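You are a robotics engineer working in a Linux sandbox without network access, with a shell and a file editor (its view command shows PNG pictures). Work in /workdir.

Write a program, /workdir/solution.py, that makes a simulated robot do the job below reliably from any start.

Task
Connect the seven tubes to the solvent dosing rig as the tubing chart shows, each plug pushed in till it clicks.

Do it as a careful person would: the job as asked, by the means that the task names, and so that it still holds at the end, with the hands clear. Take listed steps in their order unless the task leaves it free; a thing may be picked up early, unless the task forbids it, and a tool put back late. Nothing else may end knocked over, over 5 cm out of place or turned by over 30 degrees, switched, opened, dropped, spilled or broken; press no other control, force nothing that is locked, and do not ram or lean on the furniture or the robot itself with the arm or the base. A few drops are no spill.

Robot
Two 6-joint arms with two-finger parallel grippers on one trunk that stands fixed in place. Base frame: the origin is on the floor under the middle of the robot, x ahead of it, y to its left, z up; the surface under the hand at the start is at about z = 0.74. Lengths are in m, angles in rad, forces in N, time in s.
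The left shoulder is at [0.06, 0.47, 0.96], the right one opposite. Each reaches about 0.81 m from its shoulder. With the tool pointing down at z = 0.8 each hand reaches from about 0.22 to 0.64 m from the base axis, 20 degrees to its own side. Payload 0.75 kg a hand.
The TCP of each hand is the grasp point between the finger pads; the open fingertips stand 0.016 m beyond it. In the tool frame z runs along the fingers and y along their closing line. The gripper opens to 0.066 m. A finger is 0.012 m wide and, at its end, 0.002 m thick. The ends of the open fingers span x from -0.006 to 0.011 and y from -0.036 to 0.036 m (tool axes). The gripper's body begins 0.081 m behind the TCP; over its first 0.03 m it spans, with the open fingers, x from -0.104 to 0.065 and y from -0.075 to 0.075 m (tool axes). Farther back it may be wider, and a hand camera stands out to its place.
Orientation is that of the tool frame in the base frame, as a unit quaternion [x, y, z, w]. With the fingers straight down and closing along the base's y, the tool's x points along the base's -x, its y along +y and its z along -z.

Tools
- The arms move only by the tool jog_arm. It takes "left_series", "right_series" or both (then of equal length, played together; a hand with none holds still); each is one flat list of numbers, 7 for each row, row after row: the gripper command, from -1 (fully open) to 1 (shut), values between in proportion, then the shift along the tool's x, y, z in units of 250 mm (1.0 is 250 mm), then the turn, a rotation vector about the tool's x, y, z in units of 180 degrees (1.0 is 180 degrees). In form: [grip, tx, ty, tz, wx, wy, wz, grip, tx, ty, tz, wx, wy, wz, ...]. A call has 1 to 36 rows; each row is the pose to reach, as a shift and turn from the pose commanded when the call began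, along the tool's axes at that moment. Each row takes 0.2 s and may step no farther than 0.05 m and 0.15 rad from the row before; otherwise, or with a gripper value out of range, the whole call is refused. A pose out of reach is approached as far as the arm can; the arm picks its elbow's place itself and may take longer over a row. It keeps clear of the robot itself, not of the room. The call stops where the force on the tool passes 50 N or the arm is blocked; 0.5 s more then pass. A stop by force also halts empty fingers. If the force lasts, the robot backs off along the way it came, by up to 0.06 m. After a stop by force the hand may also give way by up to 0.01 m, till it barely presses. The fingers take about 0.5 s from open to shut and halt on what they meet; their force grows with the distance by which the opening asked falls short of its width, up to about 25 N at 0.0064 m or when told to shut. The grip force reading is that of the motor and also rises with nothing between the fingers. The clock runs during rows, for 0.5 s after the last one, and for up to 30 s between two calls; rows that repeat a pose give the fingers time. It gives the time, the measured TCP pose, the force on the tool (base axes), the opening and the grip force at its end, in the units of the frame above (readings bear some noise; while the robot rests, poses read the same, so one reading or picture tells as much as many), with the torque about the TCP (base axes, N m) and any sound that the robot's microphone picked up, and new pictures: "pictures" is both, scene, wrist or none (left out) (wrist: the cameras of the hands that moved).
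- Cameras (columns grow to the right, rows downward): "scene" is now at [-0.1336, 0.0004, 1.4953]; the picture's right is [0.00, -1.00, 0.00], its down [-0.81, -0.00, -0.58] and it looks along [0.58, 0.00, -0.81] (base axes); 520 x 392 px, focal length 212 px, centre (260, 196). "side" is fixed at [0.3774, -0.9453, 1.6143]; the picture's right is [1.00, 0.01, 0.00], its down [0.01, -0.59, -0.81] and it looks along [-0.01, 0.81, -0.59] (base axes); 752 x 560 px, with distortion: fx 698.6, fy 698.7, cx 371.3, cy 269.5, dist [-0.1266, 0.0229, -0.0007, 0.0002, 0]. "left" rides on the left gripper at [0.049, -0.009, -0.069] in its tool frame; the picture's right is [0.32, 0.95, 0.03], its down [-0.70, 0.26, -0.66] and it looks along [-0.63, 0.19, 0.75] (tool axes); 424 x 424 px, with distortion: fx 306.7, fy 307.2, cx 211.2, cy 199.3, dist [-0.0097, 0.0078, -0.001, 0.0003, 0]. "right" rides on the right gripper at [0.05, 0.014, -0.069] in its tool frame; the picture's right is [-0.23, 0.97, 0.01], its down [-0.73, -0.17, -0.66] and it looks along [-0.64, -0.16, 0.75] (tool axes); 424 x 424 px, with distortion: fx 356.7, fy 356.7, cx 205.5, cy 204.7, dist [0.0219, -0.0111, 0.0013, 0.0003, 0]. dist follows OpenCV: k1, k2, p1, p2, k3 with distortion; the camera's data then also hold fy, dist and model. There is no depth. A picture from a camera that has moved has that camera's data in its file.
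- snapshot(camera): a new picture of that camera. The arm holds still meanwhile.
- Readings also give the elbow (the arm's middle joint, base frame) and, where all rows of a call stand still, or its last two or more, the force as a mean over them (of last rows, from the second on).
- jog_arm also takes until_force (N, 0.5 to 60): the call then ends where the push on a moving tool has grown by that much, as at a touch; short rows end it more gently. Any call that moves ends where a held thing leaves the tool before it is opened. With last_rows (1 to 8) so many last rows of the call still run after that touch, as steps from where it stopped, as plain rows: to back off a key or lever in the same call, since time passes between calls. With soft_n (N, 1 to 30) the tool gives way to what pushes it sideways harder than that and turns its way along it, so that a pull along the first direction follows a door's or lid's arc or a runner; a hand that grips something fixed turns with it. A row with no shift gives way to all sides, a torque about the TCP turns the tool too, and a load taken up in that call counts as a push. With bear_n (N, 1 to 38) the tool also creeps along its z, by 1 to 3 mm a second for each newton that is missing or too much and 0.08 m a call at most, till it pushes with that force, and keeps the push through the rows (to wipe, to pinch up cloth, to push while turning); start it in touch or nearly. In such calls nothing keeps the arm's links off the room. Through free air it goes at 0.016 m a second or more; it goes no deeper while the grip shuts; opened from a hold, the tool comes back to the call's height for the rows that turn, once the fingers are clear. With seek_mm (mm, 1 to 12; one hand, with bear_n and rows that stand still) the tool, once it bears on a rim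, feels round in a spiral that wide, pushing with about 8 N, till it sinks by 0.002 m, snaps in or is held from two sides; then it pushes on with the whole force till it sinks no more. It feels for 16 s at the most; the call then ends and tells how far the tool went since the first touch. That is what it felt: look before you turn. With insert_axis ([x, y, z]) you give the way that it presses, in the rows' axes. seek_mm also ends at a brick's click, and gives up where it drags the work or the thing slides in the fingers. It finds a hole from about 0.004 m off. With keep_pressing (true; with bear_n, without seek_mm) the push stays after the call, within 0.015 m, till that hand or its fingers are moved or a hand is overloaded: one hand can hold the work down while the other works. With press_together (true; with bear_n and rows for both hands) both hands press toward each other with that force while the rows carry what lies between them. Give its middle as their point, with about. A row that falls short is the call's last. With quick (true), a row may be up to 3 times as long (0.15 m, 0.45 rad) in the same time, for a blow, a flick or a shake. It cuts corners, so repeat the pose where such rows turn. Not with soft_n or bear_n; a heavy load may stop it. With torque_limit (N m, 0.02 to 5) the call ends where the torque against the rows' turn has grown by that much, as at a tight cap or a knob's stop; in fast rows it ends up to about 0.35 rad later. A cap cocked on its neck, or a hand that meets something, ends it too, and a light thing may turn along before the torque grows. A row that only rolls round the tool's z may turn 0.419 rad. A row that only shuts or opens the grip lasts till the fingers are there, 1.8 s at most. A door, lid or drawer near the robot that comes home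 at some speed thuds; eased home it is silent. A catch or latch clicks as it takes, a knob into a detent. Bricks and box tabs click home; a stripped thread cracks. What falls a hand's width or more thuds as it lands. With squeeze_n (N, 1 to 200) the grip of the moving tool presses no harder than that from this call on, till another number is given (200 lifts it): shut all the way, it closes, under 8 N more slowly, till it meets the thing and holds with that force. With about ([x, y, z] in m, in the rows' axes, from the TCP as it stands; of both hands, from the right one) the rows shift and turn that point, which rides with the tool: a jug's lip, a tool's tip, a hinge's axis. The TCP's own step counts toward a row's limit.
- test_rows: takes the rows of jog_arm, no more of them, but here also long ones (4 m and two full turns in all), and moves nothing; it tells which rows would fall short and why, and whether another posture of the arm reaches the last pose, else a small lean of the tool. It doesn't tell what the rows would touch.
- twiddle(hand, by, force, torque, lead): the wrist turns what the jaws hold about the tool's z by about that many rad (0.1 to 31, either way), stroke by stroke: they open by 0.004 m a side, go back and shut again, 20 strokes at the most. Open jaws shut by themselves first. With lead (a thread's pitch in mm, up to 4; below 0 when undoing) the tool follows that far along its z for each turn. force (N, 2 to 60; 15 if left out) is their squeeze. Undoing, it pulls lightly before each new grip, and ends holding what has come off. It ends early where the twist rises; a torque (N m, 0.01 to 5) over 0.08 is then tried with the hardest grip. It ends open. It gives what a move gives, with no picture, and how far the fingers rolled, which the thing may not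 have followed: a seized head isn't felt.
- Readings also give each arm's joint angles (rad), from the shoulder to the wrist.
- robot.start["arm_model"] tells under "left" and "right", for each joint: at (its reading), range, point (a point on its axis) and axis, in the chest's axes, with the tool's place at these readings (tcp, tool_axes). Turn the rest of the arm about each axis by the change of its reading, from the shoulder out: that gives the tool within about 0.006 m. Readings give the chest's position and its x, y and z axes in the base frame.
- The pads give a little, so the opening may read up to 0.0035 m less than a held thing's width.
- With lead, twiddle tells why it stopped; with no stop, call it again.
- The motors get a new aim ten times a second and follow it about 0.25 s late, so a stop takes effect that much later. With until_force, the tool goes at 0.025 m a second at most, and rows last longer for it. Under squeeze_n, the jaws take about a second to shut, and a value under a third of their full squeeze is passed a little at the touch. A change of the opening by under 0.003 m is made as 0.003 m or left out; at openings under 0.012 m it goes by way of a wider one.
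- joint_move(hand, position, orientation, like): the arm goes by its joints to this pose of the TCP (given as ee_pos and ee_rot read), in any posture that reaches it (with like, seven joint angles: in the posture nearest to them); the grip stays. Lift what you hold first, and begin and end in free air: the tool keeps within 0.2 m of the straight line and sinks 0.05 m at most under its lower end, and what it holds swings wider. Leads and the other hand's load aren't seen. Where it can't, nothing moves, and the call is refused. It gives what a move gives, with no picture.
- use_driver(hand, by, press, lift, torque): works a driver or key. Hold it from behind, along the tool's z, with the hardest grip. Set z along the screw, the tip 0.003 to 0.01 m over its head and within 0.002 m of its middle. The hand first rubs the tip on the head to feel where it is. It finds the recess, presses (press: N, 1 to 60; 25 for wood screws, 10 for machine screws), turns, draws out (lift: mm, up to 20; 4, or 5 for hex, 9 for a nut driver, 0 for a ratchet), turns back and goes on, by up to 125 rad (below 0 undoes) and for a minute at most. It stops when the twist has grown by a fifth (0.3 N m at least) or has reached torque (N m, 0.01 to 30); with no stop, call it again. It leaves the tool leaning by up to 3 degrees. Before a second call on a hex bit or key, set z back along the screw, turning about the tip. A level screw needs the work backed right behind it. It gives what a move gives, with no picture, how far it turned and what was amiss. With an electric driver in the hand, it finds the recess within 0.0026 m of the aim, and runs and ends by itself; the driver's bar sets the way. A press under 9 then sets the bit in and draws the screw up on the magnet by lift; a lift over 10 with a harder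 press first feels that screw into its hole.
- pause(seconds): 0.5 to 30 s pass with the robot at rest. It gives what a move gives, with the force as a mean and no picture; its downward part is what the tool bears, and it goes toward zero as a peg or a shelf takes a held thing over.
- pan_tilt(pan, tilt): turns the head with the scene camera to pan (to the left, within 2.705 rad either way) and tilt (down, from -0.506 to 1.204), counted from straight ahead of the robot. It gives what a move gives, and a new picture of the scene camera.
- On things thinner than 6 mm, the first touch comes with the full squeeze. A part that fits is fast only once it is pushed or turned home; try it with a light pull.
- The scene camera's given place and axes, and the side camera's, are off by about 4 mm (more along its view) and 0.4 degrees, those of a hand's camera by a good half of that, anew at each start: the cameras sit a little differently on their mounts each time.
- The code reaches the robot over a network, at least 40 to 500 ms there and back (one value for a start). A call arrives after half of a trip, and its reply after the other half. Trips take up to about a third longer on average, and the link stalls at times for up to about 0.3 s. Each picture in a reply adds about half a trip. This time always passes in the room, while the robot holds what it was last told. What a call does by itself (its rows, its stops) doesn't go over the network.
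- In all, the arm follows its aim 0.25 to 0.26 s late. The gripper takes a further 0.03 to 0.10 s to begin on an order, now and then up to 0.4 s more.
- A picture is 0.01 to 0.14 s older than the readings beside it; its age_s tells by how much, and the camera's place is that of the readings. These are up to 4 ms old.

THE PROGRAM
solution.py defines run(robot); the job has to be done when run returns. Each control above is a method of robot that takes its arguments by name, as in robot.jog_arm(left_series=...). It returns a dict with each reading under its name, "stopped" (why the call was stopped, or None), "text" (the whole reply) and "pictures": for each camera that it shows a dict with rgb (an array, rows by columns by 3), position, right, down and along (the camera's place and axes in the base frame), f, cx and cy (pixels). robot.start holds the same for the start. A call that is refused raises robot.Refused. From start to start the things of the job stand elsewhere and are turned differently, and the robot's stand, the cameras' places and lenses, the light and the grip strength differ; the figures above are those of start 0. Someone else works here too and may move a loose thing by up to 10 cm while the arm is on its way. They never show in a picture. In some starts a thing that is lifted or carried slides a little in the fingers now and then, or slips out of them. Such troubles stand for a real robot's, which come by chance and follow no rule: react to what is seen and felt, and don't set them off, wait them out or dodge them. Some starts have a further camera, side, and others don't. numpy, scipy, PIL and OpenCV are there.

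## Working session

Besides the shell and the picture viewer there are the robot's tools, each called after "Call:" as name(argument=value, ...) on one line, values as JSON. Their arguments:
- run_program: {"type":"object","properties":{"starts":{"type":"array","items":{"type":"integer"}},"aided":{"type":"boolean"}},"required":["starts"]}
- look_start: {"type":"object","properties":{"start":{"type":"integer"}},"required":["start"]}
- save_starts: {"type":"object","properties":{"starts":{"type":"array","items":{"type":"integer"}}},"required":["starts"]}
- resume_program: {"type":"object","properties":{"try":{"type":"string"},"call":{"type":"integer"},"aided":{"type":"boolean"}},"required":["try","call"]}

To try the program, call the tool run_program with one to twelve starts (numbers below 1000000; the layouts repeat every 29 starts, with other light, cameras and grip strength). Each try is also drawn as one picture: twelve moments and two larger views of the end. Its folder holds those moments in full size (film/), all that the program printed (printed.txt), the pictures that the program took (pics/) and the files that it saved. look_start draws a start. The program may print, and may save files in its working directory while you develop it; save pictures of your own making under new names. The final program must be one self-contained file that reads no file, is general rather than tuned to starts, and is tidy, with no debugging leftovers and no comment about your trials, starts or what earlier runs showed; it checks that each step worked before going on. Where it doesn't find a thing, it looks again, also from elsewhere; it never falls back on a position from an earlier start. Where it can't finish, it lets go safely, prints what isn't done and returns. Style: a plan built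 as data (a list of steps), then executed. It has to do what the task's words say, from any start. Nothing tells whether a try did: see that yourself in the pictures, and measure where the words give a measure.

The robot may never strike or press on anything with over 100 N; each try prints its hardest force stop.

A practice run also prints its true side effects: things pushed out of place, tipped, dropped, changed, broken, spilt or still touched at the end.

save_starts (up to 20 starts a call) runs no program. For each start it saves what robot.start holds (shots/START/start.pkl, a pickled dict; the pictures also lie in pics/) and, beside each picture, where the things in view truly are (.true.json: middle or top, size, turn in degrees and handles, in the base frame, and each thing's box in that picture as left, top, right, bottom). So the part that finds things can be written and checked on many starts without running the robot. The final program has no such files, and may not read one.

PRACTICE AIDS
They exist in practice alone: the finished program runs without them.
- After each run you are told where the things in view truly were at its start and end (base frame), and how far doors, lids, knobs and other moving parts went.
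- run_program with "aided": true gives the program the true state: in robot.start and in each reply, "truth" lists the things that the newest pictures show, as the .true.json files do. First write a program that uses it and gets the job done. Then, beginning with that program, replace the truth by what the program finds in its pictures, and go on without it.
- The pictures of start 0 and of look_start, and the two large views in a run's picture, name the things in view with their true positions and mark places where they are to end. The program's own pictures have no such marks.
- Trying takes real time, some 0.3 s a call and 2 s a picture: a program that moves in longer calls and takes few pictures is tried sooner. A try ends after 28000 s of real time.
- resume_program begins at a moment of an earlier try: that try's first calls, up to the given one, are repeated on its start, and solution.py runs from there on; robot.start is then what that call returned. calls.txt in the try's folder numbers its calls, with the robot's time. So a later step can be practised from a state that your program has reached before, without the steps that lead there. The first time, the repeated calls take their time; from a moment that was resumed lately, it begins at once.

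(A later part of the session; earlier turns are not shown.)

```bash
cd /workdir; cat src/d_see.py; cat dev/load.py dev/show.py dev/ed.py
```

```text
# ---------------------------------------------------------------------- chart

def chart_points(rig, rise, y):
    """Points on the leaning plane behind the rig where the chart about stands."""
    return rig.at(np.stack([0.1 + 0.7 * rise, y, rise], -1))


def spot_chart(picture, rig):
    """How far to the left of the rig's middle the chart's colours are centred."""
    rise, y = np.meshgrid(np.arange(0.16, 0.3, 2 * MM), np.arange(-0.45, 0.45, 2 * MM))
    coloured = y[picture.sample(colourfulness(picture), chart_points(rig, rise, y)) > 0.6]
    return np.percentile(coloured, (4, 96)).mean() if len(coloured) > 50 else 0.0


def read_chart(view, rig, middle):
    """Tube colour for each port, left to right, or None.

    The chart draws the ports in a row with a coloured lead hanging from each,
    so a level cut just below them meets every colour exactly twice.
    """
    rise, y = np.meshgrid(np.arange(0.1, 0.32, 1.5 * MM), np.arange(0.38, -0.38, -0.7 * MM), indexing="ij")
    paper = cv2.blur(cv2.dilate(cv2.blur(view.rgb, (3, 3)), np.ones((13, 13))), (13, 13))
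    readings = Counter()
    for slope in np.arange(-0.12, 0.121, 0.008):
        sheet = chart_points(rig, rise + slope * y, middle + y)
        cuts = view.sample(view.rgb / (paper + 1e-3), sheet, (1, 1, 1))
        for cut, hue in zip(cuts, cv2.cvtColor(cuts, cv2.COLOR_RGB2HSV)[..., 0]):
            ink = 1 - cut.min(1)
            leads = find_peaks(ink, prominence=0.13, width=(0, 14))[0]
            for first in range(len(leads) - len(PORT_Y) + 1):
                row = leads[first:first + len(PORT_Y)]
                if np.corrcoef(-row, PORT_Y)[0, 1] > 0.998:
                    colours = tuple(BLACK if np.ptp(cut[i]) < 0.2 * ink[i] else nearest_colour(hue[i]) for i in row)
                    if all(colours.count(colour) == 2 for colour in COLOURS):
                        readings[colours] += 1
    return max(readings, key=readings.get) if readings else None


def nearest_colour(hue):
    return min(HUES, key=lambda colour: abs(wrap((hue - np.mean(HUES[colour])) * DEG)))


# ---------------------------------------------------------------------- plugs

# Parts of a plug as (place along its axis, radius) at both ends, from the plug's middle.
BODY = np.array([(-12.2, 6.7), (12.2, 6.7)]) * MM
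TAIL = np.array([(-20.7, 3.4), (-12.2, 3.9)]) * MM
STUB = np.array([(-32.0, 2.0), (-20.7, 2.0)]) * MM
PIN_TIP, PLUG_HEIGHT = 20.7 * MM, 6.3 * MM
CELL = 1.5 * MM
FIELD = np.stack(np.meshgrid(np.arange(-0.45, -0.004, CELL), np.arange(-0.6, 0.6, CELL), [-PORT_OVER_TABLE],
                             indexing="ij"), -1)[:, :, 0]


@dataclass(eq=False)
class Plug:
    colour: str
    place: np.ndarray
    yaw: float
    match: float
    view: Picture

    @property
    def blur(self):
        """About how well its place is known: the length on the table of a pixel."""
        ray = self.view.place - self.place
        return ray @ ray / ray[2] / self.view.focal[0]


def shares(view):
    """For each tube colour, how much each pixel of a view looks like it."""
    if not hasattr(view, "shares"):
        vivid = view.chroma / (view.value + 0.04)
        view.shares = {colour: hue_share(view.hue, colour) * ramp(vivid, 0.14, 0.36) for colour in HUES}
        ground = cv2.blur(cv2.morphologyEx(view.grey, cv2.MORPH_CLOSE, np.ones((45, 45))), (15, 15))
        ground = np.maximum(ground, 0.6 * np.percentile(view.grey, 85))
        view.shares[BLACK] = ramp(view.value / ground, 0.62, 0.38) * ramp(vivid, 0.34, 0.2)
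        for layer in view.shares.values():
            layer[view.fingers] = 0
    return view.shares


def cover(view, pixels, place, axis, part, grow=0.0):
    """How much of each pixel a round part of a plug covers."""
    side = unit(np.array([-axis[1], axis[0], 0.0]))
    angles = np.arange(12) * np.pi / 6
    ring = np.outer(np.cos(angles), side) + np.outer(np.sin(angles), unit(UP - axis * axis[2]))
    outline = view.project(np.concatenate([place + along * axis + radius * ring for along, radius in part]))
    corners = outline[cv2.convexHull(outline.astype(np.float32), returnPoints=False)[:, 0]]
    edges = np.roll(corners, -1, 0) - corners
    normals = edges[:, ::-1] * (1, -1) / (np.linalg.norm(edges, axis=1, keepdims=True) + 1e-9)
    return ramp((pixels @ normals.T - (corners * normals).sum(1)).max(1) - grow, 1.2, -1.2)


def window(view, place, reach):
    """The pixels round a place that the fingers don't hide, and pixels per metre there."""
    density = view.focal[0] / np.linalg.norm(place - view.place)
    middle, half, stride = view.project(place), reach * density + 3, int(density / 1500) + 1
    ticks = [np.arange(max(0, int(m - half)), min(size, int(m + half)), stride) for m, size in zip(middle, view.grey.shape[::-1])]
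    pixels = np.stack(np.meshgrid(*ticks), -1).reshape(-1, 2)
    return pixels[~view.fingers[pixels[:, 1], pixels[:, 0]]], density


def fit_plug(view, rig, colour, guess):
    """The plug of that colour lying near guess, fitted by its outline; match tells how well."""
    pixels, density = window(view, guess, 0.04)
    seen = shares(view)[colour][pixels[:, 1], pixels[:, 0]]

    def parts(x, grow=0.0):
        return [cover(view, pixels, guess + (x[0] * MM, x[1] * MM, 0), heading(x[2]), part * rig.scale, grow)
                for part in (BODY, TAIL, STUB)]

    def misses(x):
        body, tail, stub = parts(x)
        return np.maximum(np.maximum(body, tail), 0.6 * stub) - seen

    yaw = min(np.arange(16) * np.pi / 8, key=lambda a: np.square(misses((0, 0, a))).sum())
    fits = [least_squares(misses, (0, 0, a), x_scale=(1, 1, 0.08), method="lm", max_nfev=28) for a in (yaw, yaw + np.pi)]
    x = min(fits, key=lambda fit: fit.cost).x
    body, tail, _ = parts(x)
    halo = parts(x, 1.5 + 6 * MM * density)[0] * (1 - np.max(parts(x, 1 + 1.5 * MM * density), axis=0))
    filled, tailed, spilt = (seen @ area / (area.sum() + 1) for area in (body, tail * (1 - body), halo))
    whole = min(1.0, body.sum() * (int(density / 1500) + 1) ** 2 / (270 * (MM * density) ** 2))
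    return Plug(colour, guess + (x[0] * MM, x[1] * MM, 0), wrap(x[2]), whole * (0.8 * filled + 0.2 * tailed) - spilt, view)


def find_plugs(view, rig, colours, ports, near=None):
    """The plugs of these colours that lie on the table, the best first; ports gives each port's colour."""
    points = rig.at(FIELD + PLUG_HEIGHT * UP)
    plugs = []
    for colour in colours:
        width = cv2.distanceTransform(np.uint8(view.sample(cv2.blur(shares(view)[colour], (3, 3)), points) > 0.5), cv2.DIST_L2, 5) * CELL
        blobs, count = ndimage.label(width > 4.2 * MM)
        labels = np.arange(1, count + 1)
        for widest, cell in zip(ndimage.maximum(width, blobs, labels), ndimage.center_of_mass(width ** 4, blobs, labels)):
            guess = points[round(cell[0]), round(cell[1])]
            ray = view.place - guess
            if widest < 15 * MM and ray[2] > 0.5 * np.linalg.norm(ray) and (near is None or np.linalg.norm(guess - near) < 0.13):
                plugs.append(fit_plug(view, rig, colour, guess))
    loose = [plug for plug in plugs if plug.match > 0.5
             and not any(in_line(plug, rig, port) for port, colour in enumerate(ports) if colour == plug.colour)]
    return distinct(sorted(loose, key=lambda plug: -plug.match))


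def in_line(plug, rig, port):
    """Whether what seems to lie on the table is a plug in this port, higher up on the same line of sight."""
    off = np.cross(rig.port(port) - 0.014 * rig.inward - plug.place, unit(plug.view.place - plug.place))
    return np.linalg.norm(off) < 0.015


def seat_depth(view, rig, colour, port):
    """How deep the pin of a plug of that colour is in a port, or None if none is seen there."""
    pixels, _ = window(view, rig.port(port) - 0.015 * rig.inward, 0.03)
    seen = shares(view)[colour][pixels[:, 1], pixels[:, 0]]

    def outline(x):
        axis = unit(rig.axes @ (1, *x[1:]))
        middle = rig.port(port) + (x[0] * MM - PIN_TIP * rig.scale) * axis
        return np.maximum(*(cover(view, pixels, middle, axis, part * rig.scale) for part in (BODY, TAIL)))

    x = least_squares(lambda x: np.r_[outline(x) - seen, 20 * x[1:]], (7, 0, 0), x_scale=(1, 0.05, 0.05)).x
    return x[0] * MM if seen @ outline(x) > 0.6 * outline(x).sum() + 20 else None


def distinct(plugs, apart=0.011):
    """The plugs without later sightings of the same one."""
    kept = []
    for plug in plugs:
        if all(other.colour != plug.colour or np.linalg.norm(other.place - plug.place) > apart for other in kept):
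            kept.append(plug)
    return kept
import pickle,sys,json,time,glob,os
for _f in sorted(glob.glob('/workdir/src/*.py')): exec(compile(open(_f).read(),_f,'exec'))
np.set_printoptions(precision=3,suppress=True,linewidth=200)
def note(*a,**k): pass
class Try:
    def __init__(s,name):
        s.d=f'/workdir/runs/{name}'; s.name=name; s.log,s.notes=pickle.load(open(s.d+'/log.pkl','rb')); s.file={}
        for c in ('left','right','scene'):
            F=sorted(glob.glob(f'{s.d}/pics/*_{c}.png'),key=lambda f:int(os.path.basename(f).split('_')[0])); I=[i for i,l in enumerate(s.log) if c in l[2]['pictures']]
            for i,f in zip(I,F): s.file[i,c]=f
        s.start=s.log[0][2]; s.sp=Workspace(s)
        c=[n for n in s.notes if n[1]=='cal'][-1][2]; s.sp.rig=s.rig=Rig(c['rig'])
        for a,e,f in zip(s.sp.arms,c['err'],c['fingers']): a.error=e; a.fingers=f
        s.out=open(s.d+'/out.txt').read().split('\n')
    def calls(s,word): return [int(l[1:].split()[0]) for l in s.out if word in l and l.startswith('[')]
    def rgb(s,i,c): return cv2.imread(s.file[i,c])[...,::-1].copy()
    def arm(s,i):
        n,k,o=s.log[i]; a=s.sp.arms['right_series' in k or k.get('hand')=='right' or k.get('camera')=='right']
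        while 'left_ee_pos' not in s.log[i][2]: i-=1
        for b in s.sp.arms: b.take(s.log[i][2])
        return a
    def view(s,i):
        a=s.arm(i); a.reply=dict(pictures={a.name:dict(s.log[i][2]['pictures'][a.name],rgb=s.rgb(i,a.name))}); v=a.view(); v.raw=s.rgb(i,a.name); return v
def tile(ims,cols,out='v/a.png',size=None,labels=None):
    ims=[np.uint8(np.clip(i*255,0,255)) if i.dtype!=np.uint8 else i for i in ims]; ims=[np.dstack([i]*3) if i.ndim==2 else i for i in ims]
    if size: ims=[cv2.resize(i,size,interpolation=cv2.INTER_CUBIC if size[0]>i.shape[1] else cv2.INTER_AREA) for i in ims]
    ims=[i.copy() for i in ims]
    for i,l in zip(ims,labels or []): cv2.putText(i,str(l),(3,13),0,0.45,(255,0,255),1)
    ims+=[ims[0]*0]*(-len(ims)%cols); cv2.imwrite('/workdir/'+out,np.vstack([np.hstack(ims[i:i+cols]) for i in range(0,len(ims),cols)])[...,::-1])
def job(T):
    J=Job(T); J.space=T.sp; J.hands=Handling(T.sp); J.busy=T.sp.arms[0]
    J.connections=[Connection(dict(zip('roygbpk',COLOURS))[c],i) for i,c in enumerate('royyrobgpkkgbp')]; return J
exec(open('/workdir/dev/load.py').read())
ims=[];L=[]
for a in sys.argv[3:]:
    if '_' in a: T=Try(a); continue
    lo,_,hi=a.partition('-')
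    for (i,c),f in sorted(T.file.items()):
        if int(lo)<=i<=int(hi or lo): im=T.rgb(i,c); ims.append(im if c=='scene' else im[::-1,::-1]); L.append(f'{T.name[9:]} {i} {c}')
tile(ims,int(sys.argv[1]),size=(int(sys.argv[2]),)*2,labels=L)
import glob
def _f(k): return glob.glob(f'/workdir/src/{k}_*.py')[0]
def rep(k,a,b,n=1):
    s=open(_f(k)).read(); assert s.count(a)>=1 and (n==0 or s.count(a)==n),(k,a,s.count(a)); open(_f(k),'w').write(s.replace(a,b))
def span(k,a,b,new):
    s=open(_f(k)).read(); assert s.count(a)==1,(k,a,s.count(a)); i=s.index(a); j=s.index(b,i+1) if b else len(s); open(_f(k),'w').write(s[:i]+new+s[j:])
def add(k,t): open(_f(k),'a').write(t)
```

Call:
run_program(starts=[0,2,4,6,15,23,26,27], aided=true)

```text
start 0: the program ran to its end; ended at 1213 s after 525 calls; force stops 0; side effects: none; picture: runs/011_start0/film.png
truly, at the start (base frame, m): red tube middle [0.35, 0.201, 0.744]; red tube plug middle [0.343, 0.425, 0.746], turned -30.0 degrees; red tube plug middle [0.371, -0.027, 0.746], turned -8.0 degrees; orange tube middle [0.237, 0.025, 0.742]; orange tube plug middle [0.24, 0.25, 0.746], turned 17.0 degrees; orange tube plug middle [0.226, -0.195, 0.746], turned 34.0 degrees; yellow tube middle [0.441, 0.159, 0.742]; yellow tube plug middle [0.489, 0.385, 0.746], turned -4.0 degrees; yellow tube plug middle [0.376, -0.061, 0.746], turned -26.0 degrees; green tube middle [0.338, 0.034, 0.747]; green tube plug middle [0.301, 0.257, 0.746], turned 13.0 degrees; green tube plug middle [0.356, -0.195, 0.746], turned -176.0 degrees; blue tube middle [0.447, 0.064, 0.743]; blue tube plug middle [0.486, 0.288, 0.746], turned -4.0 degrees; blue tube plug middle [0.441, -0.164, 0.746], turned -5.0 degrees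; purple tube middle [0.274, 0.22, 0.742]
truly, at the end (base frame, m): red tube middle [0.443, 0.266, 0.775]; red tube plug middle [0.503, 0.222, 0.784], turned 95.0 degrees; orange tube middle [0.417, 0.235, 0.77]; orange tube plug middle [0.506, 0.372, 0.784], turned -89.0 degrees; orange tube plug middle [0.503, 0.192, 0.783], turned 95.0 degrees; yellow tube middle [0.418, 0.226, 0.764]; yellow tube plug middle [0.505, 0.312, 0.784], turned -90.0 degrees; yellow tube plug middle [0.503, 0.253, 0.784], turned 93.0 degrees; green tube middle [0.391, 0.028, 0.76]; green tube plug middle [0.502, 0.13, 0.784], turned -90.0 degrees; green tube plug middle [0.499, -0.076, 0.784], turned -94.0 degrees; blue tube middle [0.412, 0.023, 0.758]; blue tube plug middle [0.503, 0.161, 0.784], turned -91.0 degrees; blue tube plug middle [0.499, -0.136, 0.784], turned 90.0 degrees; purple tube middle [0.29, 0.066, 0.739]; purple tube plug middle [0.163, 0.043, 0.605], turned -22.0 degrees
Not done: ['purple tube to tank 6']

start 2: the program ran to its end; ended at 1453 s after 543 calls; force stops 1, the hardest at 52 N; side effects: none; picture: runs/011_start2/film.png
truly, at the start (base frame, m): red tube middle [0.347, 0.164, 0.749]; red tube plug middle [0.348, 0.395, 0.751], turned 10.0 degrees; red tube plug middle [0.369, -0.064, 0.751], turned 18.0 degrees; orange tube middle [0.26, 0.029, 0.748]; orange tube plug middle [0.248, 0.246, 0.751], turned 29.0 degrees; orange tube plug middle [0.274, -0.188, 0.751], turned 29.0 degrees; yellow tube middle [0.442, 0.175, 0.748]; yellow tube plug middle [0.454, 0.397, 0.751], turned 3.0 degrees; yellow tube plug middle [0.468, -0.045, 0.751], turned 16.0 degrees; green tube middle [0.327, 0.064, 0.748]; green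 tube plug middle [0.333, 0.296, 0.751], turned -1.0 degrees; green tube plug middle [0.322, -0.168, 0.751], turned -1.0 degrees; blue tube middle [0.498, 0.139, 0.748]; blue tube plug middle [0.515, 0.363, 0.751], turned -21.0 degrees; blue tube plug middle [0.5, -0.086, 0.751], turned -19.0 degrees; purple tube middle [0.368, 0.263, 0.748]
truly, at the end (base frame, m): red tube middle [0.462, 0.28, 0.781]; red tube plug middle [0.518, 0.237, 0.789], turned 97.0 degrees; orange tube middle [0.421, 0.275, 0.764]; orange tube plug middle [0.52, 0.389, 0.79], turned -87.0 degrees; orange tube plug middle [0.518, 0.205, 0.79], turned 94.0 degrees; yellow tube middle [0.44, 0.192, 0.765]; yellow tube plug middle [0.519, 0.327, 0.79], turned -85.0 degrees; yellow tube plug middle [0.479, 0.211, 0.751], turned 117.0 degrees; green tube middle [0.409, 0.042, 0.762]; green tube plug middle [0.517, 0.142, 0.789], turned -84.0 degrees; green tube plug middle [0.515, -0.068, 0.79], turned 91.0 degrees; blue tube middle [0.455, 0.055, 0.764]; blue tube plug middle [0.518, 0.173, 0.79], turned -91.0 degrees; blue tube plug middle [0.515, -0.128, 0.789], turned -97.0 degrees; purple tube middle [0.434, -0.018, 0.772]; purple tube plug middle [0.517, 0.11, 0.79], turned -86.0 degrees
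Not done: ['yellow tube to valve 1']

start 4: the program ran to its end; ended at 553 s after 246 calls; force stops 0; side effects: none; picture: runs/011_start4/film.png
truly, at the start (base frame, m): red tube middle [0.438, 0.21, 0.735]; red tube plug middle [0.49, 0.428, 0.737], turned 18.0 degrees; red tube plug middle [0.398, -0.015, 0.736], turned -1.0 degrees; orange tube middle [0.298, 0.119, 0.733]; orange tube plug middle [0.313, 0.349, 0.736], turned -4.0 degrees; orange tube plug middle [0.285, -0.11, 0.736], turned -9.0 degrees; yellow tube middle [0.473, 0.206, 0.733]; yellow tube plug middle [0.539, 0.406, 0.736], turned -61.0 degrees; yellow tube plug middle [0.449, -0.018, 0.736], turned -25.0 degrees; green tube middle [0.367, -0.016, 0.733]; green tube plug middle [0.389, 0.212, 0.736], turned -3.0 degrees; green tube plug middle [0.398, -0.237, 0.736], turned 27.0 degrees; blue tube middle [0.525, 0.047, 0.733]; blue tube plug middle [0.511, 0.275, 0.736], turned 13.0 degrees; blue tube plug middle [0.485, -0.177, 0.736], turned -20.0 degrees; purple tube middle [0.335, 0.125, 0.733]
truly, at the end (base frame, m): red tube middle [0.465, 0.319, 0.75]; red tube plug middle [0.582, 0.416, 0.773], turned -92.0 degrees; red tube plug middle [0.567, 0.214, 0.772], turned 95.0 degrees; orange tube middle [0.458, 0.28, 0.754]; orange tube plug middle [0.578, 0.358, 0.773], turned -91.0 degrees; orange tube plug middle [0.565, 0.184, 0.773], turned 88.0 degrees; yellow tube middle [0.467, 0.29, 0.749]; yellow tube plug middle [0.573, 0.301, 0.773], turned -92.0 degrees; yellow tube plug middle [0.569, 0.244, 0.773], turned 93.0 degrees; green tube middle [0.443, 0.032, 0.75]; green tube plug middle [0.561, 0.125, 0.773], turned -90.0 degrees; green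 tube plug middle [0.547, -0.073, 0.773], turned 88.0 degrees; blue tube middle [0.481, 0.046, 0.733]; blue tube plug middle [0.497, 0.276, 0.736], turned -5.0 degrees; blue tube plug middle [0.45, -0.182, 0.736], turned -13.0 degrees; purple tube middle [0.455, -0.039, 0.75]
~~~~~~^^
  File "solution.py", line 1264, in recover
    self.hands.shift(arm, -out * self.rig.inward)
    ~~~~~~~~~~~~~~~~^^^^^^^^^^^^^^^^^^^^^^^^^^^^^
  File "solution.py", line 852, in shift
    return arm.play([arm.aim_for(q) for q in way], opening, picture)
           ~~~~~~~~^^^^^^^^^^^^^^^^^^^^^^^^^^^^^^^^^^^^^^^^^^^^^^^^^
  File "solution.py", line 423, in play
    raise Setback(f"the {self.name} arm was stopped: {self.reply['stopped']}")
<run_path>.Setback: the left arm was stopped: stopped in row 4 (left hand): the held thing left the tool; the commanded pose is now the measured one

start 6: the program ran to its end; ended at 1113 s after 514 calls; force stops 0; side effects: none; picture: runs/011_start6/film.png
truly, at the start (base frame, m): red tube middle [0.4, 0.258, 0.734]; red tube plug middle [0.343, 0.461, 0.737], turned 55.0 degrees; red tube plug middle [0.388, 0.031, 0.737], turned 2.0 degrees; orange tube middle [0.275, 0.063, 0.734]; orange tube plug middle [0.299, 0.291, 0.737], turned -12.0 degrees; orange tube plug middle [0.291, -0.166, 0.737], turned 10.0 degrees; yellow tube middle [0.464, 0.305, 0.736]; yellow tube plug middle [0.407, 0.518, 0.737], turned -1.0 degrees; yellow tube plug middle [0.434, 0.11, 0.738], turned -59.0 degrees; green tube middle [0.345, 0.082, 0.735]; green tube plug middle [0.351, 0.309, 0.737], turned -18.0 degrees; green tube plug middle [0.336, -0.144, 0.737], turned -18.0 degrees; blue tube middle [0.491, 0.233, 0.735]; blue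 tube plug middle [0.519, 0.461, 0.737], turned -12.0 degrees; blue tube plug middle [0.5, 0.004, 0.737], turned 1.0 degrees; purple tube middle [0.336, 0.193, 0.734]
truly, at the end (base frame, m): red tube middle [0.473, 0.293, 0.769]; red tube plug middle [0.524, 0.462, 0.774], turned -82.0 degrees; red tube plug middle [0.532, 0.263, 0.774], turned 96.0 degrees; orange tube middle [0.475, 0.252, 0.761]; orange tube plug middle [0.527, 0.405, 0.774], turned -84.0 degrees; orange tube plug middle [0.532, 0.233, 0.773], turned 100.0 degrees; yellow tube middle [0.442, 0.265, 0.751]; yellow tube plug middle [0.529, 0.348, 0.774], turned -84.0 degrees; yellow tube plug middle [0.531, 0.292, 0.773], turned 98.0 degrees; green tube middle [0.432, 0.067, 0.768]; green tube plug middle [0.46, 0.218, 0.75], turned -80.0 degrees; green tube plug middle [0.542, -0.023, 0.773], turned 93.0 degrees; blue tube middle [0.453, 0.064, 0.753]; blue tube plug middle [0.534, 0.203, 0.773], turned -75.0 degrees; blue tube plug middle [0.543, -0.081, 0.773], turned -92.0 degrees; purple tube middle [0.447, -0.003, 0.747]
Not done: ['green tube to valve 5']

start 15: the program ran to its end; ended at 816 s after 362 calls; force stops 0; side effects: none; picture: runs/011_start15/film.png
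truly, at the start (base frame, m): red tube middle [0.448, 0.171, 0.736]; red tube plug middle [0.469, 0.383, 0.738], turned 22.0 degrees; red tube plug middle [0.341, -0.029, 0.739], turned -28.0 degrees; orange tube middle [0.281, 0.005, 0.735]; orange tube plug middle [0.256, 0.235, 0.738], turned 14.0 degrees; orange tube plug middle [0.278, -0.226, 0.738], turned -2.0 degrees; yellow tube middle [0.537, 0.152, 0.736]; yellow tube plug middle [0.563, 0.38, 0.738], turned -7.0 degrees; yellow tube plug middle [0.458, -0.057, 0.738], turned -42.0 degrees; green tube middle [0.372, 0.046, 0.735]; green tube plug middle [0.386, 0.278, 0.738], turned -3.0 degrees; green tube plug middle [0.358, -0.185, 0.738], turned -3.0 degrees; blue tube middle [0.539, 0.089, 0.736]; blue tube plug middle [0.542, 0.319, 0.739], turned 6.0 degrees; blue tube plug middle [0.506, -0.14, 0.738], turned -11.0 degrees; purple tube middle [0.306, 0.084, 0.735]
truly, at the end (base frame, m): red tube middle [0.506, 0.246, 0.756]; red tube plug middle [0.572, 0.404, 0.777], turned -94.0 degrees; red tube plug middle [0.555, 0.192, 0.777], turned 88.0 degrees; orange tube middle [0.451, 0.275, 0.761]; orange tube plug middle [0.553, 0.161, 0.777], turned -95.0 degrees; orange tube plug middle [0.567, 0.343, 0.777], turned 86.0 degrees; yellow tube middle [0.488, 0.194, 0.757]; yellow tube plug middle [0.562, 0.283, 0.777], turned -92.0 degrees; yellow tube plug middle [0.556, 0.223, 0.777], turned -94.0 degrees; green tube middle [0.467, 0.029, 0.757]; green tube plug middle [0.547, 0.099, 0.777], turned -94.0 degrees; green tube plug middle [0.531, -0.109, 0.777], turned 88.0 degrees; blue tube middle [0.477, 0.009, 0.754]; blue tube plug middle [0.55, 0.13, 0.778], turned -96.0 degrees;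 blue tube plug middle [0.527, -0.171, 0.777], turned -94.0 degrees; purple tube middle [0.448, -0.074, 0.766]
Not done: []

start 23: the program ran to its end; ended at 688 s after 291 calls; force stops 0; side effects: none; picture: runs/011_start23/film.png
truly, at the start (base frame, m): red tube middle [0.423, 0.192, 0.753]; red tube plug middle [0.388, 0.393, 0.756], turned 44.0 degrees; red tube plug middle [0.423, -0.028, 0.755], turned 23.0 degrees; orange tube middle [0.341, 0.002, 0.752]; orange tube plug middle [0.267, 0.22, 0.755], turned 9.0 degrees; orange tube plug middle [0.411, -0.215, 0.755], turned 3.0 degrees; yellow tube middle [0.482, 0.175, 0.752]; yellow tube plug middle [0.488, 0.362, 0.755], turned -73.0 degrees; yellow tube plug middle [0.444, -0.034, 0.755], turned -33.0 degrees; green tube middle [0.363, 0.129, 0.753]; green tube plug middle [0.382, 0.351, 0.755], turned 2.0 degrees; green tube plug middle [0.287, -0.078, 0.755], turned -12.0 degrees; blue tube middle [0.56, 0.101, 0.752]; blue tube plug middle [0.555, 0.333, 0.755], turned 1.0 degrees; blue tube plug middle [0.564, -0.13, 0.755], turned 1.0 degrees; purple tube middle [0.341, 0.25, 0.752]
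truly, at the end (base frame, m): red tube middle [0.445, 0.329, 0.768]; red tube plug middle [0.549, 0.454, 0.793], turned -83.0 degrees; red tube plug middle [0.552, 0.245, 0.793], turned 97.0 degrees; orange tube middle [0.44, 0.288, 0.773]; orange tube plug middle [0.55, 0.395, 0.793], turned -88.0 degrees; orange tube plug middle [0.553, 0.215, 0.793], turned 92.0 degrees; yellow tube middle [0.455, 0.247, 0.773]; yellow tube plug middle [0.55, 0.334, 0.793], turned -86.0 degrees; yellow tube plug middle [0.552, 0.277, 0.793], turned 92.0 degrees; green tube middle [0.426, 0.097, 0.763]; green tube plug middle [0.376, 0.317, 0.755], turned 10.0 degrees; green tube plug middle [0.557, -0.052, 0.793], turned 93.0 degrees; blue tube middle [0.405, 0.092, 0.757]; blue tube plug middle [0.476, 0.179, 0.761], turned 33.0 degrees; blue tube plug middle [0.423, -0.12, 0.755], turned 20.0 degrees; purple tube middle [0.502, -0.036, 0.772]
~~~~^^
  File "solution.py", line 1264, in recover
    self.hands.shift(arm, -out * self.rig.inward)
    ~~~~~~~~~~~~~~~~^^^^^^^^^^^^^^^^^^^^^^^^^^^^^
  File "solution.py", line 852, in shift
    return arm.play([arm.aim_for(q) for q in way], opening, picture)
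           ~~~~~~~~^^^^^^^^^^^^^^^^^^^^^^^^^^^^^^^^^^^^^^^^^^^^^^^^^
  File "solution.py", line 423, in play
    raise Setback(f"the {self.name} arm was stopped: {self.reply['stopped']}")
<run_path>.Setback: the right arm was stopped: stopped in row 5 (right hand): the held thing left the tool; the commanded pose is now the measured one

start 26: the program ran to its end; ended at 1005 s after 451 calls; force stops 2, the hardest at 57 N; side effects: none; picture: runs/011_start26/film.png
truly, at the start (base frame, m): red tube middle [0.48, 0.182, 0.746]; red tube plug middle [0.523, 0.406, 0.749], turned 0.0 degrees; red tube plug middle [0.424, -0.041, 0.749], turned -9.0 degrees; orange tube middle [0.268, 0.018, 0.746]; orange tube plug middle [0.291, 0.237, 0.749], turned -8.0 degrees; orange tube plug middle [0.244, -0.207, 0.749], turned -5.0 degrees; yellow tube middle [0.524, 0.098, 0.747]; yellow tube plug middle [0.534, 0.329, 0.749], turned 178.0 degrees; yellow tube plug middle [0.53, -0.133, 0.749], turned 6.0 degrees; green tube middle [0.358, 0.012, 0.746]; green tube plug middle [0.42, 0.226, 0.749], turned -16.0 degrees; green tube plug middle [0.337, -0.214, 0.749], turned -8.0 degrees; blue tube middle [0.532, -0.032, 0.746]; blue tube plug middle [0.573, 0.195, 0.749], turned -12.0 degrees; blue tube plug middle [0.508, -0.262, 0.749], turned -4.0 degrees; purple tube middle [0.352, 0.142, 0.746]
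truly, at the end (base frame, m): red tube middle [0.48, 0.273, 0.765]; red tube plug middle [0.588, 0.394, 0.787], turned -93.0 degrees; red tube plug middle [0.569, 0.187, 0.786], turned 93.0 degrees; orange tube middle [0.469, 0.255, 0.764]; orange tube plug middle [0.582, 0.335, 0.786], turned -91.0 degrees; orange tube plug middle [0.567, 0.156, 0.786], turned 90.0 degrees; yellow tube middle [0.491, 0.178, 0.773]; yellow tube plug middle [0.577, 0.275, 0.786], turned 82.0 degrees; yellow tube plug middle [0.573, 0.218, 0.787], turned 84.0 degrees; green tube middle [0.484, 0.05, 0.767]; green tube plug middle [0.562, 0.096, 0.787], turned -94.0 degrees; green tube plug middle [0.544, -0.106, 0.787], turned 86.0 degrees; blue tube middle [0.444, -0.003, 0.758]; blue tube plug middle [0.502, 0.2, 0.749], turned -46.0 degrees; blue tube plug middle [0.539, -0.165, 0.787], turned 81.0 degrees; purple tube middle [0.478, -0.035, 0.778]
Not done: ['blue tube to valve 4', 'black tube to valve OUT']

start 27: the program ran to its end; ended at 1162 s after 468 calls; force stops 1, the hardest at 50 N; side effects: none; picture: runs/011_start27/film.png
truly, at the start (base frame, m): red tube middle [0.49, 0.313, 0.738]; red tube plug middle [0.452, 0.541, 0.741], turned 9.0 degrees; red tube plug middle [0.536, 0.086, 0.742], turned 15.0 degrees; orange tube middle [0.318, 0.057, 0.738]; orange tube plug middle [0.258, 0.275, 0.741], turned 32.0 degrees; orange tube plug middle [0.337, -0.173, 0.741], turned -1.0 degrees; yellow tube middle [0.523, 0.206, 0.738]; yellow tube plug middle [0.527, 0.438, 0.741], turned -1.0 degrees; yellow tube plug middle [0.52, -0.026, 0.741], turned -1.0 degrees; green tube middle [0.386, 0.067, 0.738]; green tube plug middle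 [0.448, -0.153, 0.741], turned 2.0 degrees; blue tube middle [0.441, 0.068, 0.738]; blue tube plug middle [0.446, 0.266, 0.742], turned -55.0 degrees; blue tube plug middle [0.537, -0.133, 0.741], turned 9.0 degrees; purple tube middle [0.328, 0.183, 0.738]; purple tube plug middle [0.307, 0.413, 0.741], turned 6.0 degrees
truly, at the end (base frame, m): red tube middle [0.478, 0.293, 0.767]; red tube plug middle [0.522, 0.467, 0.78], turned -83.0 degrees; red tube plug middle [0.533, 0.257, 0.78], turned 94.0 degrees; orange tube middle [0.355, 0.133, 0.751]; orange tube plug middle [0.197, 0.098, 0.642], turned 20.0 degrees; orange tube plug middle [0.535, 0.226, 0.779], turned 101.0 degrees; yellow tube middle [0.482, 0.239, 0.768]; yellow tube plug middle [0.529, 0.347, 0.78], turned -88.0 degrees; yellow tube plug middle [0.532, 0.288, 0.78], turned -85.0 degrees; green tube middle [0.437, 0.07, 0.756]; green tube plug middle [0.538, 0.165, 0.779], turned -85.0 degrees; green tube plug middle [0.551, -0.042, 0.78], turned 93.0 degrees; blue tube middle [0.455, 0.042, 0.752]; blue tube plug middle [0.538, 0.195, 0.78], turned -84.0 degrees; blue tube plug middle [0.554, -0.102, 0.779], turned 101.0 degrees; purple tube middle [0.495, 0.026, 0.769]
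Not done: ['orange tube to tank 2']
```

```bash
cd /workdir; for s in 0 2 4 6; do echo "== $s"; grep -E "MOVE|SETBACK|!!|REFUSED|depth" runs/011_start$s/out.txt | grep -v "snap" | cut -c1-150 | sed 's/ tube to / /; s/MOVE //'; done
```

```text
== 0
[23 49.4] rake yellow tank 3 left -0.95 [-27. 257.] 86
[30 66.7] rake blue valve 4 left -0.64 [-29. 162.] 86
[37 83.2] insert red tank 1 left 0.46 [-169.  294.] 60
[56 123.7] insert red valve 2 left 0.29 [-145.  -75.] -94
[73 159.5] insert yellow valve 1 left 0.56 [-132. -179.] -113
[90 196.1] insert black pump IN left 0.76 [-232. -198.] -109
[107 232.2] insert green tank 4 right 0.74 [-149. -306.] -86
[127 273.6] insert green valve 5 left 0.71 [-214.  154.] 104
[145 316.2] insert purple valve 6 left 0.84 [-232. -129.] -93
[164 354.1] insert orange tank 2 left 1.07 [-265.  122.] 108
[184 402.4] insert orange valve 3 left 0.44 [-220.  -91.] -78
[201 437.8] insert blue tank 5 right 1.11 [ -67. -277.] -98
[219 476.6] shift purple tank 6 left 2.09 [-244.  311.] 99
[232 505.2] insert black valve OUT left 2.06 [-158.  252.] 73
[248 549.2]    !! jog_arm stopped in row 6 (left hand): the arm was blocked (hand on something outside); the commanded pose is now the measured one 
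[248 549.2] SETBACK black valve OUT the left arm was stopped: stopped in row 6 (left hand): the arm was blocked (hand on something outside); t
[253 557.8] insert yellow tank 3 left 1.52 [-159.  298.] 82
[270 596.0] insert blue valve 4 left 3.3 [-82. 102.] 95
[271 603.6] SETBACK blue valve 4 the plug isn't where it was seen
[272 610.5] insert black valve OUT left 3.03 [-130.  -38.] -176
[277 629.1] SETBACK black valve OUT the fingers hold no plug
[282 637.1] insert black valve OUT left 4.14 [-135.  -40.] -174
[287 652.0] SETBACK black valve OUT the fingers hold no plug
[292 659.5] shift blue valve 4 left 4.45 [-79. 103.] 95
[293 667.0] SETBACK blue valve 4 the plug isn't where it was seen
[294 674.0] insert blue valve 4 left 4.52 [-80. 103.] 94
[295 681.4] SETBACK blue valve 4 the plug isn't where it was seen
[296 688.4] insert blue valve 4 left 5.73 [-80. 103.] 94
[297 695.9] SETBACK blue valve 4 the plug isn't where it was seen
[298 702.9] shift blue valve 4 left 8.02 [-80. 103.] 95
[299 710.1] SETBACK blue valve 4 the plug isn't where it was seen
[300 717.1] insert black valve OUT right 6.93 [-141.  -45.] 132
[314 749.2] insert black valve OUT left 5.18 [-190.  -18.] -106
[335 796.5]    !! jog_arm stopped in row 9 (left hand): the arm was blocked (hand on something outside); the commanded pose is now the measured one 
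[335 796.5] SETBACK black valve OUT the left arm was stopped: stopped in row 9 (left hand): the arm was blocked (hand on something outside); t
[340 805.4] insert blue valve 4 left 7.43 [-80. 104.] 90
[359 847.7] shift black valve OUT left 9.78 [-109.  -60.] -17
[371 868.0] insert black valve OUT left 8.69 [-163.  -59.] 112
[386 902.4] SETBACK black valve OUT the plug didn't click
[393 916.3] shift black valve OUT left 10.08 [-92. -56.] -172
[408 949.5] shift black valve OUT left 11.45 [-173.   31.] 24
[423 980.3] insert black valve OUT left 11.25 [-174.   -5.] -94
[455 1051.8] SETBACK black valve OUT the pin didn't find the hole
[460 1059.7] insert black valve OUT right 12.68 [-92. -71.] 103
[467 1077.6] SETBACK black valve OUT the fingers hold no plug
[470 1083.1] shift black valve OUT left 15.08 [-108.  -59.] 85
[484 1117.7] insert black valve OUT left 15.96 [-115.  -89.] -174
[490 1138.6] SETBACK black valve OUT the fingers hold no plug
[495 1147.2] insert black valve OUT left 16.34 [-116.  -78.] -174
[516 1194.6] depth purple tank 6 None
== 2
[23 57.0] rake blue tank 5 right -0.94 [ -26. -204.] -107
[31 78.0] rake blue valve 4 left -0.67 [-15. 225.] 78
[39 99.2] insert yellow tank 3 left 0.16 [-82. 260.] 71
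[56 141.9] insert red tank 1 left 0.44 [-175.  248.] 100
[74 189.0] insert red valve 2 left 0.31 [-156.  -55.] -90
[92 232.2] insert purple valve 6 left 0.52 [-107.  338.] 91
[110 279.4] insert black pump IN right 0.65 [ -81. -321.] -82
[129 325.1] insert green tank 4 right 0.58 [-193. -283.] -89
[146 367.6] insert purple tank 6 right 0.48 [-219. -161.] -80
[164 413.0] insert green valve 5 left 0.71 [-199.  143.] 80
[182 457.2] insert black valve OUT left 0.27 [-135.  126.] 71
[189 476.1]    !! jog_arm stopped in row 15 (left hand): the force on the tool passed its limit at 52 N (the readings are from after the stop); the co
[189 476.1] SETBACK black valve OUT the left arm was stopped: stopped in row 15 (left hand): the force on the tool passed its limit at 52 N (t
[194 486.4] insert yellow valve 1 left 0.59 [ -83. -176.] -96
[223 557.3] SETBACK yellow valve 1 the pin didn't find the hole
[228 568.5] rake blue tank 5 right 0.58 [ -75. -213.] -103
[236 588.8] insert orange tank 2 left 0.9 [-268.  119.] 110
[256 642.6] insert orange valve 3 left 0.38 [-192. -110.] -98
[274 687.0] insert blue valve 4 left 2.1 [-81. 219.] 99
[294 736.9] rake yellow valve 1 left 2.49 [-19.  86.] 21
[301 754.4] insert black valve OUT left 3.63 [-90.  67.] -65
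[321 805.8]    !! jog_arm stopped in row 9 (left hand): the held thing left the tool; the commanded pose is now the measured one 
[321 805.8] SETBACK black valve OUT the left arm was stopped: stopped in row 9 (left hand): the held thing left the tool; the commanded pose i
[324 817.5] shift blue tank 5 right 4.6 [ -81. -227.] -115
[337 849.0] insert blue tank 5 right 3.88 [-138. -251.] -88
[353 890.6]    !! jog_arm stopped in row 9 (right hand): the arm was blocked; the commanded pose is now the measured one 
[353 890.6] SETBACK blue tank 5 the right arm was stopped: stopped in row 9 (right hand): the arm was blocked; the commanded pose is now the m
[358 900.5] rake black valve OUT left 1.48 [-38. -55.] -78
[366 921.9] insert black valve OUT left 4.84 [-69. -68.] -67
[392 985.5] SETBACK black valve OUT the pin didn't find the hole
[397 994.5] insert blue tank 5 right 5.45 [ -71. -251.] -36
[417 1038.7] insert black valve OUT left 6.55 [-97. -68.] -79
[440 1094.3]    !! jog_arm stopped in row 9 (left hand): the arm was blocked; the commanded pose is now the measured one 
[440 1094.3] SETBACK black valve OUT the left arm was stopped: stopped in row 9 (left hand): the arm was blocked; the commanded pose is now th
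[445 1104.2] rake yellow valve 1 left 2.77 [-44.  76.] 29
[446 1109.4] SETBACK yellow valve 1 the plug isn't where it was seen
[447 1113.3] rake yellow valve 1 left 4.16 [-44.  76.] 29
[448 1118.9] SETBACK yellow valve 1 the plug isn't where it was seen
[449 1122.8] rake yellow valve 1 left 5.64 [-44.  76.] 28
[450 1128.5] SETBACK yellow valve 1 the plug isn't where it was seen
[451 1132.3] rake yellow valve 1 left 6.5 [-44.  76.] 29
[452 1137.3] SETBACK yellow valve 1 the plug isn't where it was seen
[453 1141.2] shift black valve OUT left 9.93 [-92. -65.] 149
[465 1165.2] insert black valve OUT left 7.48 [-142.  -72.] -73
[483 1206.7] rake yellow valve 1 left 8.55 [-48.  75.] 28
[484 1211.1] SETBACK yellow valve 1 the plug isn't where it was seen
[485 1215.2] rake yellow valve 1 left 9.74 [-47.  76.] 29
[486 1219.4] SETBACK yellow valve 1 the plug isn't where it was seen
[487 1223.2] rake yellow valve 1 left 10.95 [-48.  76.] 28
[488 1227.5] SETBACK yellow valve 1 the plug isn't where it was seen
[489 1231.3] rake yellow valve 1 left 12.14 [-47.  75.] 28
[490 1235.7] SETBACK yellow valve 1 the plug isn't where it was seen
[491 1239.5] rake yellow valve 1 left 13.34 [-47.  76.] 28
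[492 1243.8] SETBACK yellow valve 1 the plug isn't where it was seen
[493 1247.5] rake yellow valve 1 left 14.55 [-49.  75.] 28
[494 1252.6] SETBACK yellow valve 1 the plug isn't where it was seen
[495 1256.4] rake yellow valve 1 left 15.74 [-47.  75.] 29
[496 1260.8] SETBACK yellow valve 1 the plug isn't where it was seen
[497 1264.6] rake yellow valve 1 left 16.94 [-47.  76.] 28
[498 1269.0] SETBACK yellow valve 1 the plug isn't where it was seen
[499 1272.8] rake yellow valve 1 left 18.15 [-48.  76.] 29
[500 1277.3] SETBACK yellow valve 1 the plug isn't where it was seen
[501 1281.2] rake yellow valve 1 left 19.34 [-47.  75.] 28
[502 1285.5] SETBACK yellow valve 1 the plug isn't where it was seen
[503 1289.3] rake yellow valve 1 left 20.55 [-48.  76.] 28
[504 1293.8] SETBACK yellow valve 1 the plug isn't where it was seen
[505 1297.6] rake yellow valve 1 left 21.75 [-48.  76.] 28
[506 1302.4] SETBACK yellow valve 1 the plug isn't where it was seen
[507 1306.2] rake yellow valve 1 left 22.95 [-48.  76.] 29
[508 1310.4] SETBACK yellow valve 1 the plug isn't where it was seen
[509 1314.2] rake yellow valve 1 left 24.14 [-47.  76.] 28
[510 1318.5] SETBACK yellow valve 1 the plug isn't where it was seen
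[511 1322.4] rake yellow valve 1 left 25.35 [-48.  76.] 29
[512 1326.7] SETBACK yellow valve 1 the plug isn't where it was seen
[513 1330.5] rake yellow valve 1 left 26.55 [-48.  76.] 28
[514 1335.0] SETBACK yellow valve 1 the plug isn't where it was seen
[515 1338.9] rake yellow valve 1 left 27.75 [-48.  76.] 29
[516 1343.6] SETBACK yellow valve 1 the plug isn't where it was seen
[517 1347.4] rake yellow valve 1 left 28.94 [-47.  76.] 28
[518 1351.8] SETBACK yellow valve 1 the plug isn't where it was seen
[519 1355.7] rake yellow valve 1 left 30.15 [-48.  76.] 29
[520 1359.9] SETBACK yellow valve 1 the plug isn't where it was seen
[521 1363.8] rake yellow valve 1 left 31.34 [-47.  76.] 29
[522 1368.0] SETBACK yellow valve 1 the plug isn't where it was seen
[523 1371.8] rake yellow valve 1 left 32.55 [-48.  75.] 29
[524 1376.1] SETBACK yellow valve 1 the plug isn't where it was seen
[525 1379.9] rake yellow valve 1 left 33.75 [-48.  76.] 28
[526 1384.3] SETBACK yellow valve 1 the plug isn't where it was seen
[527 1388.1] rake yellow valve 1 left 34.95 [-48.  75.] 28
[528 1392.6] SETBACK yellow valve 1 the plug isn't where it was seen
[529 1396.7] rake yellow valve 1 left 36.14 [-47.  76.] 28
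[530 1401.4] SETBACK yellow valve 1 the plug isn't where it was seen
[531 1405.2] rake yellow valve 1 left 37.34 [-47.  76.] 29
[532 1409.5] SETBACK yellow valve 1 the plug isn't where it was seen
[533 1413.3] rake yellow valve 1 left 38.54 [-47.  76.] 29
[534 1417.5] SETBACK yellow valve 1 the plug isn't where it was seen
[535 1421.3] rake yellow valve 1 left 39.74 [-47.  75.] 28
[536 1425.7] SETBACK yellow valve 1 the plug isn't where it was seen
[537 1429.8] rake yellow valve 1 left 40.94 [-47.  76.] 29
[538 1433.8] SETBACK yellow valve 1 the plug isn't where it was seen
[539 1437.7] rake yellow valve 1 left 42.15 [-48.  76.] 29
[540 1441.8] SETBACK yellow valve 1 the plug isn't where it was seen
[541 1445.6] rake yellow valve 1 left 43.34 [-47.  76.] 28
[542 1449.9] SETBACK yellow valve 1 the plug isn't where it was seen
== 4
[23 52.1] rake blue tank 5 right -0.85 [ -67. -291.] -105
[31 70.1] insert yellow tank 3 left 0.22 [-57. 291.] 34
[50 110.1] insert yellow valve 1 left 0.22 [-109. -140.] -106
[68 149.9] insert red tank 1 left 0.29 [-102.  315.] 91
[86 192.3] insert red valve 2 left 0.33 [-166.  -63.] -83
[106 235.7] insert purple tank 6 right 0.63 [-235. -228.] -99
[124 277.4] insert green tank 4 right 0.31 [-143. -378.] -50
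[141 314.6] insert green valve 5 left 0.65 [-177.   53.] 77
[160 356.3] insert purple valve 6 left 0.41 [-198.   60.] 79
[177 395.9] insert orange tank 2 left 0.64 [-275.  219.] 90
[196 438.0] insert orange valve 3 left 0.48 [-240. -108.] -113
[213 476.2] insert blue valve 4 left 1.23 [-71. 153.] 103
[219 490.9]    !! jog_arm stopped in row 3 (left hand): the held thing left the tool; the commanded pose is now the measured one 
[219 490.9] SETBACK blue valve 4 the left arm was stopped: stopped in row 3 (left hand): the held thing left the tool; the commanded pose is n
[222 500.3] rake blue valve 4 left 0.63 [-63. 156.] 99
[229 515.6] insert black pump IN left 1.76 [-141. -157.] -129
[245 551.4] SETBACK black pump IN the left arm was stopped: stopped in row 6 (left hand): the arm was blocked; the commanded pose is now the m
[246 553.3]    !! jog_arm stopped in row 4 (left hand): the held thing left the tool; the commanded pose is now the measured one 
    self.arm.play([self.aim(depth, offset, low + (high - low) * i / 8, (1.5, 4.5), i) for i in range(1, 9)]
                  + [self.aim(depth, offset, high)])
== 6
[23 50.2] rake blue tank 5 left -0.89 [ -53. -161.] -89
[30 65.6] rake black valve OUT left -0.67 [-14. 116.] 75
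[37 82.3] rake blue valve 4 left -0.66 [-22. 292.] 65
[44 101.1] insert yellow tank 3 left 0.27 [-134.  381.] 97
[61 140.9] insert yellow valve 1 left 0.27 [-132. -181.] -112
[78 179.1] rake black pump IN left -0.69 [-5. -7.] -97
[79 184.6] SETBACK black pump IN the plug can't be taken as it lies
[80 188.7] rake black pump IN left 0.51 [-6. -7.] -97
[81 194.0] SETBACK black pump IN the plug can't be taken as it lies
[82 198.2] insert red tank 1 left 0.51 [-195.  310.] 138
[100 241.4] insert red valve 2 left 0.32 [-161.  -77.] -88
[120 283.1] insert orange tank 2 left 0.58 [-247.  134.] 76
[139 323.6] insert orange valve 3 left 0.5 [-251. -105.] -99
[156 360.8] insert purple tank 6 right 0.74 [-245. -193.] -102
[175 401.6] insert purple valve 6 left 1.74 [-223.   58.] 96
[196 446.8] insert green tank 4 right 0.86 [-230. -305.] -105
[216 489.7] rake green valve 5 left 1.27 [-8. 74.] 86
[225 517.3] rake black valve OUT left 2.51 [-13. 250.] 24
[232 535.0] insert black valve OUT left 2.83 [-64. 260.] 39
[251 577.1] shift blue tank 5 right 2.92 [ -87. -214.] -85
[265 608.7] insert blue valve 4 left 2.73 [-146.  267.] 76
[283 649.0] rake black pump IN left 1.43 [-15. -32.] -27
[290 664.8] shift blue tank 5 left 4.32 [ -87. -197.] -75
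[302 686.7] insert blue tank 5 right 4.21 [-195. -205.] -84
[320 724.8] rake black pump IN left 2.63 [-15. -26.] -6
[328 742.5] insert black pump IN left 4.94 [-66. -25.] -12
[347 779.0]    !! jog_arm stopped in row 9 (left hand): the arm was blocked; the commanded pose is now the measured one 
[347 779.0] SETBACK black pump IN the left arm was stopped: stopped in row 9 (left hand): the arm was blocked; the commanded pose is now the m
[352 787.5] shift black pump IN left 8.37 [ -92. -128.] -39
[364 807.4] insert black pump IN left 7.87 [-159. -121.] -63
[382 844.3] insert green valve 5 left 2.61 [-135.   90.] 133
[407 905.5] SETBACK green valve 5 the pin didn't find the hole
[412 913.8] shift green valve 5 left 5.45 [-70. -14.] -36
[424 933.0] insert green valve 5 left 5.36 [-123.   70.] -1
[441 967.7]    !! jog_arm stopped in row 9 (left hand): the arm was blocked; the commanded pose is now the measured one 
[441 967.7] SETBACK green valve 5 the left arm was stopped: stopped in row 9 (left hand): the arm was blocked; the commanded pose is now the m
[446 976.4] insert green valve 5 left 7.2 [-77.   6.] -14
[462 1009.9]    !! jog_arm stopped in row 9 (left hand): the arm was blocked; the commanded pose is now the measured one 
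[462 1009.9] SETBACK green valve 5 the left arm was stopped: stopped in row 9 (left hand): the arm was blocked; the commanded pose is now the 
[467 1018.5] shift green valve 5 left 9.89 [-71.   4.] -19
[484 1049.1] depth green valve 5 None
[486 1054.6] insert green valve 5 left 9.75 [-98.  82.] -64
[495 1071.6]    !! jog_arm stopped in row 5 (left hand): the arm was blocked; the commanded pose is now the measured one 
[495 1071.6] SETBACK green valve 5 the left arm was stopped: stopped in row 5 (left hand): the arm was blocked; the commanded pose is now the 
[505 1092.5] depth green valve 5 None
```

```bash
cd /workdir; cat > dev/brief.py <<'E'
import sys,re
for n in sys.argv[1:]:
    out=[];last=None;rep=0
    for l in open(f'/workdir/runs/{n}/out.txt'):
        m=re.match(r'\[(\d+) ([\d.]*)\]\s+(.*)',l)
        if not m:
            if 'Error' in l: out.append(l.strip())
            continue
        c,t,s=m.groups()
        if s.startswith('MOVE'):
            w=s.replace(' tube to ',' ').replace('tank ','T').replace('valve ','V').replace('pump IN','P').split()
            out.append(f'| {c} {"" if w[1]=="insert" else w[1]+" "}{w[2][:3]}>{w[3]}{w[4][0]}')
        elif s.startswith('SETBACK'):
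            k=next((k for k in ('blocked','left the tool','limit at','where it was','hold no plug',"didn't click",'find the hole','as it lies','no clear way','get a view','out of reach') if k in s),s[8:][-40:])
            out.append(f'!{c}:{k}')
        elif 'REFUSED' in s: out.append(f'!{c}:'+s[:60])
        elif '!!' in s and 'snap' not in s and 'stopped' not in s: out.append(f'({c} {s[11:].strip()[:30]})')
    print('==',n,' '.join(out)[:2200])
E
python3 dev/brief.py 011_start{15,23,26,27}
```

```text
== 011_start15 | 23 rake yel>T3l | 30 rake bla>Pr | 38 rake blu>T5r | 45 gre>T4r | 62 pur>T6r | 81 pur>V6l | 99 gre>V5l | 116 rake bla>Pr | 124 red>V2l | 144 red>T1l | 162 yel>T3l | 179 blu>V4l | 196 bla>VOUTl | 218 rake yel>V1r | 226 ora>V3l | 247 ora>T2l | 264 blu>T5r | 283 shift yel>V1r !290:blocked | 295 yel>V1l | 316 shift bla>Pr | 329 bla>Pr
== 011_start23 | 23 rake blu>T5r | 31 rake blu>V4l | 39 yel>T3l | 56 red>T1l | 75 red>V2l | 94 rake blu>T5r | 102 gre>T4r | 120 ora>T2l | 140 ora>V3l | 159 pur>V6l | 178 pur>T6r | 199 rake bla>VOUTl | 207 yel>V1l | 226 blu>V4l !255:find the hole | 260 bla>VOUTl !261:where it was | 262 shift blu>T5r | 275 bla>Pr !290:blocked
== 011_start26 | 23 rake blu>V4l | 30 rake yel>V1r | 38 rake blu>T5r | 45 gre>T4r | 65 gre>V5l | 89 red>V2l | 109 red>T1l | 130 ora>T2l | 150 ora>V3l | 170 pur>T6r | 189 pur>V6l | 212 rake yel>V1r | 220 yel>T3l | 240 bla>VOUTl !247:blocked | 252 blu>T5r | 273 bla>Pr | 292 yel>V1l !300:left the tool | 303 bla>VOUTl !328:find the hole | 333 blu>V4l !341:limit at | 346 shift blu>V4l !347:where it was | 348 blu>V4l !349:where it was | 350 blu>V4l !351:where it was | 352 yel>V1l !372:limit at | 377 rake bla>VOUTl !378:where it was | 379 rake bla>VOUTl !380:where it was | 381 yel>V1l !401:didn't click | 406 shift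 yel>V1l | 418 yel>V1l
== 011_start27 | 23 rake yel>T3l | 31 rake yel>V1l | 38 red>T1l !43:limit at | 48 bla>Pl | 67 bla>VOUTl | 87 rake red>V2l | 94 blu>V4l | 112 ora>V3l | 136 red>T1l | 155 pur>T6r | 173 rake blu>T5r | 180 gre>T4r | 199 gre>V5l | 219 pur>V6l | 238 blu>T5r !274:find the hole | 279 yel>V1l | 298 yel>T3l | 317 red>V2l | 336 rake ora>T2l !337:where it was | 338 blu>T5r | 365 ora>T2l !371:hold no plug | 381 shift ora>T2l !383:where it was | 391 ora>T2l !393:where it was | 401 ora>T2l !403:where it was | 411 shift ora>T2l !413:where it was | 421 ora>T2l !423:where it was | 431 ora>T2l !433:where it was | 441 shift ora>T2l !443:where it was | 451 ora>T2l !453:where it was | 461 ora>T2l !463:where it was
```

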